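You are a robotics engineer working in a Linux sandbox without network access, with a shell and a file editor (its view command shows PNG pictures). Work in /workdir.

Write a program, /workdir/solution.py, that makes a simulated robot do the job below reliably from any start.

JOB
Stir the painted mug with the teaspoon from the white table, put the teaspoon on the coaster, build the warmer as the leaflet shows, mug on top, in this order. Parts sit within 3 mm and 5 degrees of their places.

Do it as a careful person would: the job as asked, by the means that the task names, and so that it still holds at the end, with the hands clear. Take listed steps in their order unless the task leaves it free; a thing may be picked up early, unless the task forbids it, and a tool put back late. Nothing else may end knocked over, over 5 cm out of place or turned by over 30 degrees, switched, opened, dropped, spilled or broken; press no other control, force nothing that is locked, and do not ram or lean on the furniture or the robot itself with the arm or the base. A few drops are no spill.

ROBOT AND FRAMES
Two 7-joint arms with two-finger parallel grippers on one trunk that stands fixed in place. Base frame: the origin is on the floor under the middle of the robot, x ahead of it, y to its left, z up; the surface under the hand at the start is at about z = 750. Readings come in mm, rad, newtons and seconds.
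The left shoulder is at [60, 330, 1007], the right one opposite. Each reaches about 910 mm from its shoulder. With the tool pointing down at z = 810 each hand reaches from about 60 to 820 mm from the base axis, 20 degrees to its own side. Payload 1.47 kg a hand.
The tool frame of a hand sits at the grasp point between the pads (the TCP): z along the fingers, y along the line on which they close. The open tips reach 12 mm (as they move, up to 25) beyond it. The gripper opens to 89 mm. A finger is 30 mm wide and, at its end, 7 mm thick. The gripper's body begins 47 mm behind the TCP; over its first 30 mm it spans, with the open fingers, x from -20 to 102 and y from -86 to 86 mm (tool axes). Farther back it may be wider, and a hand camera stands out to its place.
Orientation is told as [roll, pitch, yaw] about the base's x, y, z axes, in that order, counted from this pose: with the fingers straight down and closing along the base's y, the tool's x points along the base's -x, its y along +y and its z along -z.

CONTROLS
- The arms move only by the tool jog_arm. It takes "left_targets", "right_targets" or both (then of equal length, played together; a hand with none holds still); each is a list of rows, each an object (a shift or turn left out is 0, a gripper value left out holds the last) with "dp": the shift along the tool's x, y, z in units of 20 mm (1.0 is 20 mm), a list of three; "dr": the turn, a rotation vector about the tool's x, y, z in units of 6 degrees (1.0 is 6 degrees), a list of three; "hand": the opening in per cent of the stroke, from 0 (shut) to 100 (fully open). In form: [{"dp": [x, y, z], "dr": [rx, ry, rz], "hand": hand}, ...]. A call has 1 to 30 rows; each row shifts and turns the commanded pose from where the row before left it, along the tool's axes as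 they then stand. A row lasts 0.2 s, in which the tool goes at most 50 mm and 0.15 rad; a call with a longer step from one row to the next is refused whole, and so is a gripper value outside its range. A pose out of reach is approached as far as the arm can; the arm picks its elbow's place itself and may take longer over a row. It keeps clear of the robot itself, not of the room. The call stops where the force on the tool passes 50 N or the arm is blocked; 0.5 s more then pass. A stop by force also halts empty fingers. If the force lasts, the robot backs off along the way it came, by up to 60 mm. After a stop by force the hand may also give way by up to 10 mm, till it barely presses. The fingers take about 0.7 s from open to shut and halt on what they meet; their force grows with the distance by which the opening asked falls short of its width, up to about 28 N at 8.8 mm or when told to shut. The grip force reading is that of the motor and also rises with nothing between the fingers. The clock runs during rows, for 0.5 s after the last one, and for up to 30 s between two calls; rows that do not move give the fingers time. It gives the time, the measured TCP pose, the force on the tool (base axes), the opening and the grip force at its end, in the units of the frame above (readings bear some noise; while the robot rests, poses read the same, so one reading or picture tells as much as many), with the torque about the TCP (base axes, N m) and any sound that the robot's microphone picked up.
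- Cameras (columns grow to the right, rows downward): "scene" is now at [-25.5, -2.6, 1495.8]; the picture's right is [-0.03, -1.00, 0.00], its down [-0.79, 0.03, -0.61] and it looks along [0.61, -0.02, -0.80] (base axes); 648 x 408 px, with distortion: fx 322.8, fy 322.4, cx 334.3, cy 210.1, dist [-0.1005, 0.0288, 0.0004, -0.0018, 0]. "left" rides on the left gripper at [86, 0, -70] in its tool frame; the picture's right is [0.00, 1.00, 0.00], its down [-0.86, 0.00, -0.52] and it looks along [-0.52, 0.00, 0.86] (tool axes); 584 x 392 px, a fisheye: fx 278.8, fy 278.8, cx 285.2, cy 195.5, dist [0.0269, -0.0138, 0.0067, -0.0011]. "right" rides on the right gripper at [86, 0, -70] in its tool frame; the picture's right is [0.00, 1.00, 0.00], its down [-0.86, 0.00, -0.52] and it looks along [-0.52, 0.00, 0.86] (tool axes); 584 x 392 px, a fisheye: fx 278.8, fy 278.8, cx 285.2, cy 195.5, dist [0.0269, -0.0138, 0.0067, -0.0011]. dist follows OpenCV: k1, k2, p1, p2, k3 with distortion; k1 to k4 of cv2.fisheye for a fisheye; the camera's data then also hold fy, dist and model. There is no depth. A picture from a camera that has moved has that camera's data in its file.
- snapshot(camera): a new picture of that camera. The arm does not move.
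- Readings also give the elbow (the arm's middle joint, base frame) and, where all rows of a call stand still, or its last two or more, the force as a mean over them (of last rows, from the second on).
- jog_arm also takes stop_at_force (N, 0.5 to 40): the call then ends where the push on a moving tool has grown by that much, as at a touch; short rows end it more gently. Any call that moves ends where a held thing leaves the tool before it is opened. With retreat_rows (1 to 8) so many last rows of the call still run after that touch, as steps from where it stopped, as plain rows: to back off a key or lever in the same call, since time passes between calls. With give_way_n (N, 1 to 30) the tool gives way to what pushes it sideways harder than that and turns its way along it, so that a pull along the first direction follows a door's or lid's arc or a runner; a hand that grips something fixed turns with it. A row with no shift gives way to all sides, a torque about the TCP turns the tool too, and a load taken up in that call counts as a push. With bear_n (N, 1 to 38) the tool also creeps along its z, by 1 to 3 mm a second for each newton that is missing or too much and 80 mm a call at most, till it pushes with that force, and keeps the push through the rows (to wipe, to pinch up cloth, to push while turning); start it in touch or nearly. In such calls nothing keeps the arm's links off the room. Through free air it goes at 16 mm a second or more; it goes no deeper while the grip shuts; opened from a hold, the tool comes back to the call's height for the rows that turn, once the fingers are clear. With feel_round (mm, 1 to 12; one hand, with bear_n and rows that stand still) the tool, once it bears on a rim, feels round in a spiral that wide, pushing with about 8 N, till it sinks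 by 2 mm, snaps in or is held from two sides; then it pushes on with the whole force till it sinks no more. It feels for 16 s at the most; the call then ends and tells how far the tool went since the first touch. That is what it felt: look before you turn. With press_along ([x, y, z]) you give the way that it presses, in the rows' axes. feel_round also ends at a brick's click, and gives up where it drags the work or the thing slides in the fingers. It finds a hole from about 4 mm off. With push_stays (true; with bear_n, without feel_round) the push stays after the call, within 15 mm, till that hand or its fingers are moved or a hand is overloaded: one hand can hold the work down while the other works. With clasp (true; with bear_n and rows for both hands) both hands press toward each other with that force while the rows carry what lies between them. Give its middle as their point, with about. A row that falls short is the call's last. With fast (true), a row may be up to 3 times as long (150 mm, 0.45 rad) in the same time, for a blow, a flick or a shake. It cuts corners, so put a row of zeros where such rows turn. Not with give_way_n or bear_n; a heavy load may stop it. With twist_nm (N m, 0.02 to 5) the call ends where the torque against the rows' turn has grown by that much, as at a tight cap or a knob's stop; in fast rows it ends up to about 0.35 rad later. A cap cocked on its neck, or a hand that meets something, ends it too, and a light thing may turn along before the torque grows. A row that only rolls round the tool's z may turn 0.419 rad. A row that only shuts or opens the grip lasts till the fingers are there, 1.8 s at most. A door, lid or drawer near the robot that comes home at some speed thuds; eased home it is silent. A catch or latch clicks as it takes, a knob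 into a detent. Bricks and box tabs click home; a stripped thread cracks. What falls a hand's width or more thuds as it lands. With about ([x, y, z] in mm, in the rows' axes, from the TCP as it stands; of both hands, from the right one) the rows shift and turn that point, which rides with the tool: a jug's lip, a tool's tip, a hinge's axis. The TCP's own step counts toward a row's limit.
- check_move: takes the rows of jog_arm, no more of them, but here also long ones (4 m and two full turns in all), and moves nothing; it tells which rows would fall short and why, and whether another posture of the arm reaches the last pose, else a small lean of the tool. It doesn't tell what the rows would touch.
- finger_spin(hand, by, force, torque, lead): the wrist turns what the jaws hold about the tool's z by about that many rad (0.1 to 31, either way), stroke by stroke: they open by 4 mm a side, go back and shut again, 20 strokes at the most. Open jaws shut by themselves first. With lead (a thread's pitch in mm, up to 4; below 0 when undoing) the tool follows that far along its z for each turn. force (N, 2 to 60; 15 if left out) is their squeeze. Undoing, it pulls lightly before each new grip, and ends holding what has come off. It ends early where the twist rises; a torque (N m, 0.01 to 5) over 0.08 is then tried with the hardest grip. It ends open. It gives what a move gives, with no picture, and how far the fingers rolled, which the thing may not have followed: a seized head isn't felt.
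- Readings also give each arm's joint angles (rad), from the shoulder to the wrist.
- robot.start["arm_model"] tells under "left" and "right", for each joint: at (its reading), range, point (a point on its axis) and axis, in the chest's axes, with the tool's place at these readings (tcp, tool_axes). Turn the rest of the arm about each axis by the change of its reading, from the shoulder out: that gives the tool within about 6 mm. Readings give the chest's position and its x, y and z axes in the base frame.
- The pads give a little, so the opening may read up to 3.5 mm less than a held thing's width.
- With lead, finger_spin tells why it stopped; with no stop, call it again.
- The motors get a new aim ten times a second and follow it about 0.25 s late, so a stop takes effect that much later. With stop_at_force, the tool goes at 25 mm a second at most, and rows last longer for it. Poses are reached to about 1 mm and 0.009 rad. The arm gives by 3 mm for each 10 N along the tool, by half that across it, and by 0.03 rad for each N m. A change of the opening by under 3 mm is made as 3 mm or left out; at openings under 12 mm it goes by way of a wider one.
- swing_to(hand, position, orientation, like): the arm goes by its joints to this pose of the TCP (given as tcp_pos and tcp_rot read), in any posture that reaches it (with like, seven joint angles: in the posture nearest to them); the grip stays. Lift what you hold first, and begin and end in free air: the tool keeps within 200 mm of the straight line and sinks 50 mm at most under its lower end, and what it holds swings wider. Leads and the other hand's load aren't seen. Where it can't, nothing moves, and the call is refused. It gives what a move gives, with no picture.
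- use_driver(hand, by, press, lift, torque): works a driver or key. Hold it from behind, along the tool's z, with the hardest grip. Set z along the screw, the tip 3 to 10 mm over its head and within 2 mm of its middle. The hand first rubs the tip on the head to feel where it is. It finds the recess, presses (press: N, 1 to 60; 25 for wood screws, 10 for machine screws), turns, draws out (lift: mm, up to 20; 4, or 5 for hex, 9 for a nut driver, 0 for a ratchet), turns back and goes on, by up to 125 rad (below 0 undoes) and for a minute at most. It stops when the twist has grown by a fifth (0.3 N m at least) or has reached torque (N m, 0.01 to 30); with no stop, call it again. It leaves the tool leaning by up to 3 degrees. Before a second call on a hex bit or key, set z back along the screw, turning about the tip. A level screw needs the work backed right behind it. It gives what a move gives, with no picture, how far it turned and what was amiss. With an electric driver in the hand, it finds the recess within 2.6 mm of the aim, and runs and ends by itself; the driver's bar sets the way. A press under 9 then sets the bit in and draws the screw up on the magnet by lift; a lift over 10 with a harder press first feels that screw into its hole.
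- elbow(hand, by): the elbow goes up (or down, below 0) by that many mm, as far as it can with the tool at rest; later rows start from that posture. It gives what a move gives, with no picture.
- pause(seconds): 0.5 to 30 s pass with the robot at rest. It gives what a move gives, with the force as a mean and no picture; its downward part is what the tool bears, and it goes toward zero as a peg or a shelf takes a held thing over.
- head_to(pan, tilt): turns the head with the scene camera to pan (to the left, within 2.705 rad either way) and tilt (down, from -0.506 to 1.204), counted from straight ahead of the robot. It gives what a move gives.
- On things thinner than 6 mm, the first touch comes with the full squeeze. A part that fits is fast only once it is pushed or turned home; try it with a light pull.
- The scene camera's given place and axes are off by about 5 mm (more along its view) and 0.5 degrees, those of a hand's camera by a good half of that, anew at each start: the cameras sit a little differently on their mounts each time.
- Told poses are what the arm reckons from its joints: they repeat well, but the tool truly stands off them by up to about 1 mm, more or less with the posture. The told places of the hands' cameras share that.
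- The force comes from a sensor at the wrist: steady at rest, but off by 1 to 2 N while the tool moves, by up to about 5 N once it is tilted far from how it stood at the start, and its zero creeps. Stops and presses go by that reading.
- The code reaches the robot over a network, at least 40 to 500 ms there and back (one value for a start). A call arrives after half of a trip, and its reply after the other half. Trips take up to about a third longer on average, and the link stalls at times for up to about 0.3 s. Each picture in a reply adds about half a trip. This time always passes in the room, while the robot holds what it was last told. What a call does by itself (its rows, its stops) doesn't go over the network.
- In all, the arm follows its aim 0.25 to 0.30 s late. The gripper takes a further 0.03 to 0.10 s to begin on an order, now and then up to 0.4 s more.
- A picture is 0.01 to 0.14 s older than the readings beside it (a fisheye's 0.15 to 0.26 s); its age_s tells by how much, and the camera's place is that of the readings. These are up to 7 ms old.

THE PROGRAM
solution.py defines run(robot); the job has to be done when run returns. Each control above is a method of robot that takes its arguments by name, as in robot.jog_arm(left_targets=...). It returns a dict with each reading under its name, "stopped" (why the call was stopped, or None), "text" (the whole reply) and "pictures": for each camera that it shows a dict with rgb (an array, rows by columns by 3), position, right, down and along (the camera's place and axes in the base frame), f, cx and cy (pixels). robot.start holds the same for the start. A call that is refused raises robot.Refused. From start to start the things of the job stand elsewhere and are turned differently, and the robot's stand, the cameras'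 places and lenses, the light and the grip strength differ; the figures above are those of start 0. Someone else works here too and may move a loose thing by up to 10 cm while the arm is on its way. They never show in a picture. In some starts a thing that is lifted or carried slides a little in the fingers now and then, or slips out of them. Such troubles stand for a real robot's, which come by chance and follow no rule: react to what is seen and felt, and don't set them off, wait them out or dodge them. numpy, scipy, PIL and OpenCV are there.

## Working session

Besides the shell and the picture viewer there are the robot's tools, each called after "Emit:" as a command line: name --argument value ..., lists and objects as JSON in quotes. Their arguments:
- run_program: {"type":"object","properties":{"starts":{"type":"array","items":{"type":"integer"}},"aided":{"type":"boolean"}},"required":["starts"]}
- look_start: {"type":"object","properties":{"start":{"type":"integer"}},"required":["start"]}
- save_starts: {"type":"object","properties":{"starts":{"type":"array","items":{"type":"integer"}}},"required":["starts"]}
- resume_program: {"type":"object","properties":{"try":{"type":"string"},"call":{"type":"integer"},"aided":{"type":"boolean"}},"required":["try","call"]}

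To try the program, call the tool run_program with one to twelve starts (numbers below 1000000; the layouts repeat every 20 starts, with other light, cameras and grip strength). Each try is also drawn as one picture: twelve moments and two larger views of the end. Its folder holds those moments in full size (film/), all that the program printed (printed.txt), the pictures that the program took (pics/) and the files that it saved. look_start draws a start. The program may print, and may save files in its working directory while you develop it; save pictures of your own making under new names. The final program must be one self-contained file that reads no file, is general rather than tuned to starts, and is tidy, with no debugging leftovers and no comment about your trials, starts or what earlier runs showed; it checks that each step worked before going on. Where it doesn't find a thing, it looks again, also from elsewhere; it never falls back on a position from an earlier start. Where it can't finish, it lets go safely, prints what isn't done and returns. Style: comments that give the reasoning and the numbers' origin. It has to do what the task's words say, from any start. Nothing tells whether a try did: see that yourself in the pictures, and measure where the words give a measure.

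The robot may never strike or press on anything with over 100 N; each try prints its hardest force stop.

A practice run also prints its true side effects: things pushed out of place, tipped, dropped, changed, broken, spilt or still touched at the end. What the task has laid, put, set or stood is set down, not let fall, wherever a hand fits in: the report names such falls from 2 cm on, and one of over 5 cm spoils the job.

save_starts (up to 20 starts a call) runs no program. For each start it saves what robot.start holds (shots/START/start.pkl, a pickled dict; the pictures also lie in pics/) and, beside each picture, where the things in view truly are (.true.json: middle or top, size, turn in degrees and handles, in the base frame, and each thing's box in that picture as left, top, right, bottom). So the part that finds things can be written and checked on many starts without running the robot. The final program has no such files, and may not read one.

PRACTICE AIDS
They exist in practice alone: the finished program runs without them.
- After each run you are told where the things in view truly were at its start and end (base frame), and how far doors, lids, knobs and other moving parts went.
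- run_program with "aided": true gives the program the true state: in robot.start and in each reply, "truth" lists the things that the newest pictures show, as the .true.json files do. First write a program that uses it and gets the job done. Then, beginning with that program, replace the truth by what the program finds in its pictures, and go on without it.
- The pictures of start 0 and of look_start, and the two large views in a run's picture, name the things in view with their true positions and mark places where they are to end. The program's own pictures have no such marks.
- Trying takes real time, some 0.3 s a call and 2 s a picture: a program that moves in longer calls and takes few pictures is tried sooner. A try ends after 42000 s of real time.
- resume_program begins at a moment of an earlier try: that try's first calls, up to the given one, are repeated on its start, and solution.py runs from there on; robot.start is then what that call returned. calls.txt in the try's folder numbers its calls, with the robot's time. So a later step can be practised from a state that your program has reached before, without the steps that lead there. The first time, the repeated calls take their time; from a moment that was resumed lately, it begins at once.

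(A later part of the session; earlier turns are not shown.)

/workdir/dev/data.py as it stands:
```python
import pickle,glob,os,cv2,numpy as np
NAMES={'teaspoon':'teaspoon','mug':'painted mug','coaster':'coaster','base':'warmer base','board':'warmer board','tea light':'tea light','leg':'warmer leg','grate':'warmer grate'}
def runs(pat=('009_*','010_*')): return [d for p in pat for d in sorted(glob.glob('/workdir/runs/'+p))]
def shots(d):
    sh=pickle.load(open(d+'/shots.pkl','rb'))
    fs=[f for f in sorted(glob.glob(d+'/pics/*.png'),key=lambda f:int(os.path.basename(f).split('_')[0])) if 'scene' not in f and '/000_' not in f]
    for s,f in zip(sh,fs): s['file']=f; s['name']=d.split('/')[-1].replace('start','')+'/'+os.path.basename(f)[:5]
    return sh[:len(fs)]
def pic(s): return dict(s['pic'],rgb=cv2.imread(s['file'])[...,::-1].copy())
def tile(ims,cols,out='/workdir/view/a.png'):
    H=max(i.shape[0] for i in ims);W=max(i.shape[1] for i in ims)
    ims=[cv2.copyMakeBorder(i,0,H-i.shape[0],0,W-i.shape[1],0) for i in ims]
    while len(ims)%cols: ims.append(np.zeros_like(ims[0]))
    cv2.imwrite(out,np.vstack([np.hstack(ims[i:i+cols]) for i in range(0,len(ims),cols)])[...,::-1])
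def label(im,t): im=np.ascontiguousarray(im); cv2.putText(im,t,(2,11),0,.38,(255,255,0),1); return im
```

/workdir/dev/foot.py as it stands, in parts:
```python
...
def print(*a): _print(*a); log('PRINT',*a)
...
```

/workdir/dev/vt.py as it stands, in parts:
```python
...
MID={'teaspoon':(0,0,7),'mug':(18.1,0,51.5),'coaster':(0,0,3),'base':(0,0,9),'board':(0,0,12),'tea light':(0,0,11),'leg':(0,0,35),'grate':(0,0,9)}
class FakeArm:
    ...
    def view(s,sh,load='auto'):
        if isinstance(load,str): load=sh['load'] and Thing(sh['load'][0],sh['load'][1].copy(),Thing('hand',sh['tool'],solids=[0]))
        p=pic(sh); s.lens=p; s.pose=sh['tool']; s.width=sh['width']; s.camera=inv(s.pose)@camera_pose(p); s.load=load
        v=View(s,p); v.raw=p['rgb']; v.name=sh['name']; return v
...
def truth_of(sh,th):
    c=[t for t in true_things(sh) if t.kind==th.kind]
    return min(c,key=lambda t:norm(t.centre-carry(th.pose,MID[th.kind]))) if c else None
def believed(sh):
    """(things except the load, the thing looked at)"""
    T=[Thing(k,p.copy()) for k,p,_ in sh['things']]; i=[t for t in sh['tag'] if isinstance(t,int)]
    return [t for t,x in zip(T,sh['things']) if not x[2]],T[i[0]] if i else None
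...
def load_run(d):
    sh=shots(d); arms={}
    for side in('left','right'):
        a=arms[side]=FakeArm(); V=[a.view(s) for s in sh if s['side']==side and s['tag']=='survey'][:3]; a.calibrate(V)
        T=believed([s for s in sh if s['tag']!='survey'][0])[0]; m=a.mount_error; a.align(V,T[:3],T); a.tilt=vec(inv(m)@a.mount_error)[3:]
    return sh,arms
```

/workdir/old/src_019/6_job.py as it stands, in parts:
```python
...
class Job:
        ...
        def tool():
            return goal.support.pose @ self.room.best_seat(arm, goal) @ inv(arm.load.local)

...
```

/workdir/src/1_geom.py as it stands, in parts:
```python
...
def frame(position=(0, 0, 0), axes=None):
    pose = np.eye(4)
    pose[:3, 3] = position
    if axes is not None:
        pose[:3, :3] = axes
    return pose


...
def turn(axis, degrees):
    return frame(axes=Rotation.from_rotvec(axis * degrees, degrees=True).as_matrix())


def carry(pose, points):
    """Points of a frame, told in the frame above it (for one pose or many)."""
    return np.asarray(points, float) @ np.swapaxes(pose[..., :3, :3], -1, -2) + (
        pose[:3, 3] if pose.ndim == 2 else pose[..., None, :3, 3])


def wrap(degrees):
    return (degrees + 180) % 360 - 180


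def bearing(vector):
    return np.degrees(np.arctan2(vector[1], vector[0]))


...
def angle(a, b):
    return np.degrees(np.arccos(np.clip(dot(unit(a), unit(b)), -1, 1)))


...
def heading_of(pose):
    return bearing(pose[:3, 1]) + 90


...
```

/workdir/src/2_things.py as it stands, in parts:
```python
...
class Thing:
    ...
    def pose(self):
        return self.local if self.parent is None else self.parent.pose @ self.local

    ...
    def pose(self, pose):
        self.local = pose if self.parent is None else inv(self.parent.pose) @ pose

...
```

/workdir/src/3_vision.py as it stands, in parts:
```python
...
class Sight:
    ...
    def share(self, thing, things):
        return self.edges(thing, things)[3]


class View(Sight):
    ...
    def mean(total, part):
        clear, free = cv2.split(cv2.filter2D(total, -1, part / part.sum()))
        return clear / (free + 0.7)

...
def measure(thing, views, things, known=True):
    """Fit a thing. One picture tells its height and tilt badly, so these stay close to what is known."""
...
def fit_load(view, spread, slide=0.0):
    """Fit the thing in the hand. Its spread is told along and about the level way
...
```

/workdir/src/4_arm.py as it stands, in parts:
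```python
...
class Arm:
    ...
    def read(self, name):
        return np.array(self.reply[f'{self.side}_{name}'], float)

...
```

```bash
cd /workdir && cat > /tmp/n1.py <<'EOF'
exec(open('/workdir/dev/vt.py').read())
SP={'none':None,'old':(1.2,.4,.3,1,2,0),'new':(1.0,.3,1.0,.3,1.5,0),'new2':(1.0,.5,1.0,.3,1.0,1.0),'new3':(1.5,1,1.5,.5,1.0,1.0)}
R=collections.defaultdict(list)
for d in runs(['016_*','020_*','021_*']):
    sh,arms=load_run(d); n=0
    for s in sh:
        if s['tag']=='survey' or 'last_look' not in s['tag'] or not s['load'] or s['load'][0]!='mug': continue
        T,gr=believed(s)
        if gr.kind!='grate': continue
        n+=1
        if n>2: break
        v=arms[s['side']].view(s); tm,tg=truth_of(s,v.load),truth_of(s,gr)
        if tm is None or tg is None: continue
        out=[]
        for k,sp in SP.items():
            sc,P=(0,v.load.pose) if sp is None else fit_load(v,sp)
            e=(carry(P,MID['mug'])-carry(gr.pose,MID['grate']))-(tm.centre-tg.centre); e=carry(turn(Z,-heading_of(v.tool)),e)
            R[k].append([*e,wrap(bearing(P[:3,0])-bearing(tm.pose[:3,0])),sc,angle(P[:3,2],Z)]); out.append(f'{e.round(1)} {sc:.2f}')
        print(d[-12:],tm.tilt,round(90-angle(v.tool[:3,0],Z)),' | '.join(out))
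for k in R: a=np.array(R[k]); print(k,len(a),a.mean(0),a.std(0))
EOF
python3 /tmp/n1.py; python3 - <<'EOF'
import pickle
s=pickle.load(open('/workdir/runs/021_start133/shots.pkl','rb'))
print(s[-1]['truth'])
EOF
```

```text
016_start100 0 12 [-0.5 -1.7  3.5] 0.00 | [-0.1 -2.7  3.5] 0.70 | [-0.1 -2.5  3.5] 0.69 | [-0.3 -2.5  3.2] 0.72 | [-0.3 -2.5  3.2] 0.72
016_start101 1 12 [0.8 3.6 5.4] 0.00 | [1.2 3.2 5.2] 0.64 | [0.7 3.2 2.8] 0.80 | [0.7 3.2 2.8] 0.80 | [0.6 3.1 2.6] 0.80
016_start102 0 12 [-0.5  0.9  0.6] 0.00 | [0.7 1.2 0.9] 0.74 | [0.8 1.1 1.2] 0.75 | [0.6 1.3 1.2] 0.76 | [0.6 1.3 1.2] 0.76
016_start102 1 0 [ 0.7 -1.6  3.2] 0.00 | [ 0.7 -0.6  3.1] 0.68 | [ 0.8 -0.7  3.3] 0.68 | [ 0.8 -0.7  3.3] 0.71 | [ 0.9 -0.5  3.4] 0.71
016_start103 1 11 [-1.  -3.3  3.5] 0.00 | [-1.3 -4.3  3.8] 0.61 | [-1.5 -3.8  3.7] 0.58 | [-1.7 -3.9  3.4] 0.70 | [-1.8 -3.9  3.4] 0.70
016_start106 1 0 [-1.6 -1.2  0.4] 0.00 | [-1.4 -0.9  0.8] 0.66 | [-1.1 -0.9  1.3] 0.71 | [-1.1 -1.   1.3] 0.71 | [-1.1 -0.9  1.3] 0.72
016_start107 1 0 [-2.   0.7  1.6] 0.00 | [-1.1  1.1  1.1] 0.71 | [-1.4  1.1  0.7] 0.71 | [-1.4  1.   0.7] 0.74 | [-1.4  1.1  0.6] 0.74
016_start112 0 24 [-0.4 -2.1  3. ] 0.00 | [-0.5 -2.   2.7] 0.78 | [-0.6 -2.1  2.6] 0.78 | [-0.6 -2.1  2.7] 0.78 | [-0.6 -2.1  2.6] 0.79
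016_start114 1 36 [-0.8 -1.1  0.6] 0.00 | [-1.4 -1.4  0.5] 0.93 | [-1.3 -1.5  0.6] 0.92 | [-1.4 -1.6  0.6] 0.93 | [-1.4 -1.6  0.6] 0.93
020_start119 1 1 [ 1.9 -1.5  1.7] 0.00 | [ 0.9 -2.   1.6] 0.74 | [ 1.  -2.   1.7] 0.74 | [ 1.  -1.9  1.7] 0.74 | [ 0.9 -2.   1.7] 0.74
020_start119 2 1 [ 1.5 -2.2  8.3] 0.00 | [ 4.2 -2.2  7.7] 0.46 | [ 2.3 -2.2  3.2] 0.72 | [ 2.3 -2.3  3.2] 0.72 | [ 2.1 -2.3  2.7] 0.75
020_start121 4 12 [ 0.5 -3.4  1.9] 0.00 | [ 0.4 -3.1  1.9] 0.78 | [ 0.4 -3.2  2. ] 0.78 | [ 0.4 -3.2  2.1] 0.78 | [ 0.4 -3.2  2.1] 0.78
020_start121 2 1 [ 0.  -2.6  3. ] 0.00 | [ 0.4 -2.7  3.1] 0.70 | [ 0.4 -2.7  3.2] 0.70 | [ 0.4 -2.7  3.2] 0.71 | [ 0.5 -2.8  3.2] 0.71
020_start123 2 23 [-0.3  2.4  1.6] 0.00 | [0.1 2.3 1.7] 0.74 | [0.1 2.4 1.9] 0.74 | [0.1 2.4 1.9] 0.74 | [0.1 2.4 2. ] 0.74
020_start124 2 1 [0.8 2.3 0.7] 0.00 | [-0.3  2.3  0.6] 0.71 | [-0.2  2.3  0.6] 0.70 | [-0.2  2.4  0.6] 0.70 | [-0.3  2.4  0.6] 0.70
020_start124 3 1 [ 0.7 -0.3  4.8] 0.00 | [1.5 0.2 4.7] 0.60 | [0.9 0.1 3.3] 0.72 | [0.9 0.2 3.3] 0.71 | [0.8 0.3 3.1] 0.72
020_start125 0 0 [2.1 1.5 1.6] 0.00 | [0.8 1.6 1.4] 0.62 | [0.8 1.6 1.4] 0.62 | [0.8 1.6 1.4] 0.63 | [0.8 1.6 1.3] 0.63
020_start125 1 0 [-0.3  1.2  0.9] 0.00 | [-0.5  1.3  0.8] 0.64 | [-0.6  1.3  0.7] 0.64 | [-0.6  1.3  0.6] 0.65 | [-0.6  1.3  0.6] 0.64
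021_start127 0 0 [ 0.9 -0.3  2.7] 0.00 | [ 1.4 -0.8  2. ] 0.70 | [ 1.  -0.7  1.4] 0.75 | [ 1.  -0.7  1.4] 0.75 | [ 0.9 -0.8  1.3] 0.75
021_start127 0 0 [-0.8 -0.3  2.3] 0.00 | [-0.5 -0.5  1.8] 0.73 | [-0.7 -0.5  1.5] 0.74 | [-0.7 -0.4  1.6] 0.74 | [-0.7 -0.4  1.5] 0.74
021_start128 0 12 [ 0.1 -1.8  0.7] 0.00 | [ 0.4 -1.6  1. ] 0.63 | [ 0.6 -1.7  1.7] 0.68 | [ 0.6 -1.7  1.8] 0.72 | [ 0.7 -1.7  1.9] 0.73
021_start129 0 0 [0.6 0.2 2.8] 0.00 | [0.4 0.6 2.8] 0.71 | [0.4 0.5 2.9] 0.72 | [0.4 0.5 2.9] 0.72 | [0.4 0.6 2.9] 0.72
021_start130 0 0 [ 0.2  0.6 -0.2] 0.00 | [-0.2  0.4 -0.1] 0.65 | [-0.1  0.4  0.1] 0.67 | [-0.1  0.4  0.2] 0.69 | [-0.1  0.3  0.2] 0.69
021_start131 0 23 [ 0.1  0.3 -0.8] 0.00 | [-0.6  0.2 -0.7] 0.79 | [-0.6  0.2 -0.9] 0.79 | [-0.6  0.2 -0.9] 0.79 | [-0.7  0.2 -0.9] 0.79
021_start132 0 24 [-0.8  0.1  0.4] 0.00 | [-1.2 -0.2  0.1] 0.90 | [-1.2 -0.2 -0.6] 0.94 | [-1.2 -0.3 -0.5] 0.95 | [-1.2 -0.3 -0.7] 0.95
021_start133 1 12 [-0.3 -0.6  0.3] 0.00 | [-1.  -0.6  0.4] 0.76 | [-0.9 -0.5  0.7] 0.77 | [-1.  -0.6  0.6] 0.78 | [-1.  -0.6  0.7] 0.78
021_start134 0 36 [ 0.6 -0.2  2.8] 0.00 | [ 0.7 -0.   2.4] 0.93 | [ 0.2 -0.1  2.2] 0.94 | [ 0.1 -0.   2.2] 0.94 | [ 0.  -0.   2.1] 0.94
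021_start135 0 12 [ 0.7  0.1 -1.5] 0.00 | [ 0.7  0.4 -1.3] 0.73 | [ 0.7  0.3 -1. ] 0.75 | [ 0.7  0.4 -1.1] 0.74 | [ 0.7  0.4 -1.1] 0.74
021_start135 0 12 [ 0.   0.8 -1.6] 0.00 | [ 0.6  0.7 -1.9] 0.73 | [ 0.5  0.8 -2.2] 0.74 | [ 0.5  0.8 -2.2] 0.74 | [ 0.5  0.8 -2.2] 0.74
021_start136 0 24 [ 0.5 -2.   0.9] 0.00 | [ 0.2 -1.6  1. ] 0.80 | [ 0.2 -1.7  1. ] 0.80 | [ 0.2 -1.7  1. ] 0.80 | [ 0.2 -1.6  1. ] 0.81
021_start137 0 24 [-0.8 -1.1  2. ] 0.00 | [-0.7 -1.5  1.9] 0.73 | [-0.7 -1.4  1.7] 0.73 | [-0.8 -1.6  1.6] 0.76 | [-0.8 -1.6  1.6] 0.76
021_start138 0 0 [ 1.2 -2.4  1.8] 0.00 | [ 0.7 -2.5  1.9] 0.75 | [ 0.7 -2.6  2. ] 0.75 | [ 0.7 -2.6  2. ] 0.76 | [ 0.7 -2.6  2. ] 0.76
none 32 [ 0.13 -0.47  1.84  0.08  0.    0.73] [0.92 1.64 1.97 0.33 0.   0.84]
old 32 [ 0.16 -0.49  1.76  0.08  0.72  0.85] [1.09 1.72 1.88 0.32 0.09 0.79]
new 32 [ 0.05 -0.49  1.51  0.08  0.74  0.8 ] [0.87 1.69 1.4  0.33 0.08 0.83]
new2 32 [ 0.01 -0.49  1.49  0.08  0.75  0.8 ] [0.89 1.71 1.38 0.26 0.07 0.83]
new3 32 [-0.   -0.49  1.46  0.09  0.76  0.8 ] [0.88 1.72 1.37 0.27 0.07 0.82]
[{'name': 'teaspoon', 'centre': [598.0, -352.0, 763.0], 'size': [140.0, 29.0, 14.0], 'yaw': -90.0, 'tilt': 6, 'foot_top_z': [753.0, 772.0], 'handles': [[598.0, -332.0, 762.0]]}, {'name': 'painted mug', 'centre': [710.0, -166.0, 870.0], 'size': [118.0, 81.0, 103.0], 'yaw': -54.0, 'tilt': 0, 'foot_top_z': [819.0, 922.0], 'handles': [[741.0, -210.0, 885.0]]}, {'name': 'coaster', 'centre': [599.0, -355.0, 753.0], 'size': [100.0, 100.0, 6.0], 'yaw': 13.0, 'tilt': 0, 'foot_top_z': [750.0, 756.0]}, {'name': 'warmer base', 'centre': [698.0, -155.0, 759.0], 'size': [112.0, 112.0, 18.0], 'yaw': -54.0, 'tilt': 0, 'foot_top_z': [750.0, 768.0]}, {'name': 'warmer leg', 'centre': [707.0, -94.0, 789.0], 'size': [12.0, 12.0, 70.0], 'yaw': -114.0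, 'tilt': 0, 'foot_top_z': [754.0, 824.0]}, {'name': 'warmer leg', 'centre': [638.0, -145.0, 789.0], 'size': [12.0, 12.0, 70.0], 'yaw': -54.0, 'tilt': 0, 'foot_top_z': [754.0, 824.0]}, {'name': 'warmer leg', 'centre': [758.0, -164.0, 789.0], 'size': [12.0, 12.0, 70.0], 'yaw': 142.0, 'tilt': 0, 'foot_top_z': [754.0, 824.0]}, {'name': 'warmer leg', 'centre': [688.0, -215.0, 789.0], 'size': [12.0, 12.0, 70.0], 'yaw': 152.0, 'tilt': 0, 'foot_top_z': [754.0, 824.0]}, {'name': 'tea light', 'centre': [698.0, -154.0, 765.0], 'size': [38.0, 38.0, 22.0], 'yaw': -143.0, 'tilt': 0, 'foot_top_z': [754.0, 776.0]}, {'name': 'warmer grate', 'centre': [698.0, -154.0, 825.0], 'size': [110.0, 110.0, 19.0], 'yaw': -144.0, 'tilt': 0, 'foot_top_z': [816.0, 835.0]}, {'name': 'warmer leaflet', 'centre': [895.0, -286.0, 883.0], 'size': [420.0, 193.0, 265.0], 'yaw': -90.0, 'tilt': 0, 'foot_top_z': [750.0, 1015.0]}, {'name': 'small dish', 'centre': [825.0, -10.0, 763.0], 'size': [85.0, 85.0, 26.0], 'yaw': -90.0, 'tilt': 0, 'foot_top_z': [750.0, 776.0]}, {'name': 'warmer board', 'centre': [680.0, 105.0, 762.0], 'size': [120.0, 210.0, 24.0], 'yaw': -90.0, 'tilt': 0, 'foot_top_z': [750.0, 774.0]}, {'name': 'lid', 'centre': [785.0, 225.0, 849.0], 'size': [61.0, 61.0, 15.0], 'yaw': -75.0, 'tilt': 0, 'foot_top_z': [841.0, 856.0]}, {'name': 'lid', 'centre': [1030.0, -35.0, 844.0], 'size': [39.0, 39.0, 18.0], 'yaw': -80.0, 'tilt': 0, 'foot_top_z': [835.0, 853.0]}, {'name': 'syrup bottle flip lid', 'centre': [1025.0, 70.0, 921.0], 'handles': [[1004.0, 72.0, 918.0]], 'moves': 'turns', 'axis': [0.1, 0.99, 0.0], 'pivot': [1044.0, 68.0, 917.0], 'now': -0.0, 'shut_open': [0.0, 150.0]}]
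```

```bash
cd /workdir && cat > /tmp/n1.py <<'EOF'
exec(open('/workdir/dev/vt.py').read())
SP={'none':None,'old':(1.2,.4,.3,1,2,0),'new':(1.0,.4,1.0,.3,1.0,1.0)}
R=collections.defaultdict(list)
def lev(P,z): return frame((*P[:2,3],z))@turn(Z,bearing(P[:3,0]))
for d in runs(['016_*','020_*','021_*']):
    sh,arms=load_run(d); n=0
    for i,s in enumerate(sh):
        if s['tag']=='survey' or 'last_look' not in s['tag'] or not s['load'] or s['load'][0]!='mug': continue
        T,gr=believed(s)
        if gr.kind!='grate': continue
        n+=1
        if n>1: break
        v0=arms[s['side']].view(sh[i-1]); v=arms[s['side']].view(s); tm,tg=truth_of(s,v.load),truth_of(s,gr)
        if tm is None or tg is None: continue
        gr.pose=lev(gr.pose,816); gr.settled=True
        H=turn(Z,-heading_of(v.tool)); ge=lambda:carry(H,carry(gr.pose,MID['grate'])-tg.centre)[:2].round(1)
        s0=measure(gr,[v0],T); g0=ge(); sh0=v0.share(gr,T); sh1=v.share(gr,T)
        if sh1>.12: s1=measure(gr,[v],T); g1=ge(); measure(gr,[v0,v],T)
        else: s1=0;g1=None
        out=[f'G {g0} {s0:.2f} {sh0:.2f} {g1} {s1:.2f} {sh1:.2f} {ge()}']; R['g0'].append(g0); R['g'].append(ge())
        for k,sp in SP.items():
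            sc,P=(0,v.load.pose) if sp is None else fit_load(v,sp)
            e=(carry(P,MID['mug'])-carry(gr.pose,MID['grate']))-(tm.centre-tg.centre); e=carry(H,e)
            R[k].append([*e,wrap(bearing(P[:3,0])-bearing(tm.pose[:3,0])),sc,angle(P[:3,2],Z)]); out.append(f'{e.round(1)}')
        print(d[-12:].replace('_start',' '),tm.tilt,round(90-angle(v.tool[:3,0],Z)),' | '.join(out[:1]+out[-1:]))
for k in R: a=np.array(R[k]); print(k,len(a),a.mean(0),a.std(0))
EOF
python3 /tmp/n1.py
```

```text
016 100 0 12 G [-0.  -0.5] 0.74 0.94 [-0.5 -0.9] 0.93 0.30 [-0.2 -0.8] | [-0.3  0.3 -0.3]
016 101 1 12 G [-0.3  0.3] 0.76 0.88 [-0.3  0.6] 0.89 0.31 [-0.3  0.5] | [ 0.9 -1.   1.3]
016 102 0 12 G [-0.3  0.2] 0.90 0.93 [0.1 0.5] 0.91 0.36 [-0.2  0.3] | [-0.2  0.3  0.8]
016 103 1 11 G [-0.   0.4] 0.72 0.91 [0.  0.6] 0.92 0.28 [0.  0.5] | [-0.1 -0.3  0.1]
016 106 1 0 G [0.2 0.6] 0.78 0.82 [-0.2  0.3] 0.92 0.31 [0.1 0.4] | [-0.1 -0.9 -0. ]
016 107 1 0 G [ 0.1 -0.6] 0.79 0.74 [-0.1 -0.6] 0.96 0.28 [-0.  -0.6] | [-0.4  0.7  1. ]
016 112 0 24 G [-0.4  1.1] 0.82 0.91 [0.  0.7] 0.96 0.29 [-0.2  0.9] | [-0.3 -1.   0.2]
016 114 1 36 G [0.  0.1] 0.91 0.98 None 0.00 0.06 [0.  0.1] | [-0.3 -1.   0.3]
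020 119 1 1 G [-1.3  0.4] 0.77 0.89 [-1.   0.1] 0.98 0.29 [-1.1  0.2] | [ 0.6 -0.3  0.9]
020 121 4 12 G [ 0.4 -0. ] 0.72 0.88 [ 0.3 -0.1] 0.96 0.30 [ 0.3 -0.1] | [0.4 0.3 0.6]
020 123 2 23 G [-0.5 -1.4] 0.77 0.90 [ 0.1 -0.5] 0.91 0.28 [-0.3 -1.1] | [1.1 0.7 1. ]
020 124 2 1 G [-2.4 -0.4] 0.77 0.84 [-1.8 -0.3] 0.96 0.28 [-2.2 -0.3] | [1.4 0.8 1.6]
020 125 0 0 G [-1.7 -0.4] 0.74 0.92 [-1.4 -0.1] 0.90 0.33 [-1.6 -0.2] | [ 1.6 -0.2  0.7]
021 127 0 0 G [-0.7 -0.3] 0.74 0.89 [-0.6 -0.4] 0.93 0.32 [-0.6 -0.3] | [ 0.7 -0.3  1. ]
021 128 0 12 G [-0.1  1.4] 0.74 0.91 [-0.8  0.9] 0.91 0.32 [-0.3  1.2] | [ 0.5 -0.9  0.7]
021 129 0 0 G [-0.5 -0.7] 0.77 0.80 [-0.9 -0.2] 0.94 0.30 [-0.6 -0.4] | [0.5 0.4 2.5]
021 130 0 0 G [-1.5 -0.6] 0.75 0.86 [-1.4 -0.4] 0.91 0.30 [-1.5 -0.5] | [0.3 0.7 0.3]
021 131 0 23 G [-0.7  0.2] 0.79 0.84 [-0.7  0. ] 0.95 0.24 [-0.7  0.2] | [ 0.1 -0.4  0.3]
021 132 0 24 G [ 0.8 -1.3] 0.79 0.84 [ 0.8 -1.1] 0.99 0.26 [ 0.8 -1.2] | [-0.5  0.1  0.5]
021 133 1 12 G [0.2 0.3] 0.92 0.90 [1.  0.5] 0.91 0.34 [0.5 0.4] | [-0.6 -0.2  1. ]
021 134 0 36 G [ 0.7 -0.4] 0.75 0.90 [ 1.  -0.3] 0.93 0.12 [ 0.8 -0.4] | [-0.   0.7  2.2]
021 135 0 12 G [-0.5  0.6] 0.91 0.85 [0.6 0.1] 0.96 0.31 [-0.1  0.4] | [0.5 0.1 0.8]
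021 136 0 24 G [-0.8 -0.7] 0.74 0.94 [ 0.1 -0.6] 0.92 0.20 [-0.5 -0.5] | [ 1.  -0.6  0.7]
021 137 0 24 G [0.2 0.7] 0.79 0.84 [0.3 0.6] 0.94 0.22 [0.2 0.7] | [-0.  -0.9  2.2]
021 138 0 0 G [-0.5  0.7] 0.78 0.81 [-1.   0.9] 0.92 0.33 [-0.7  0.8] | [ 0.9 -0.9  2.4]
g0 25 [-0.38 -0.01] [0.73 0.68]
g 25 [-0.34  0.01] [0.69 0.61]
none 25 [ 0.53 -0.07  1.04  0.07  0.    0.69] [0.91 0.61 1.13 0.33 0.   0.9 ]
old 25 [ 0.39 -0.15  1.01  0.07  0.74  0.8 ] [0.6  0.61 0.97 0.33 0.09 0.82]
new 25 [ 0.3  -0.15  0.91  0.04  0.77  0.73] [0.59 0.62 0.74 0.27 0.07 0.84]
```

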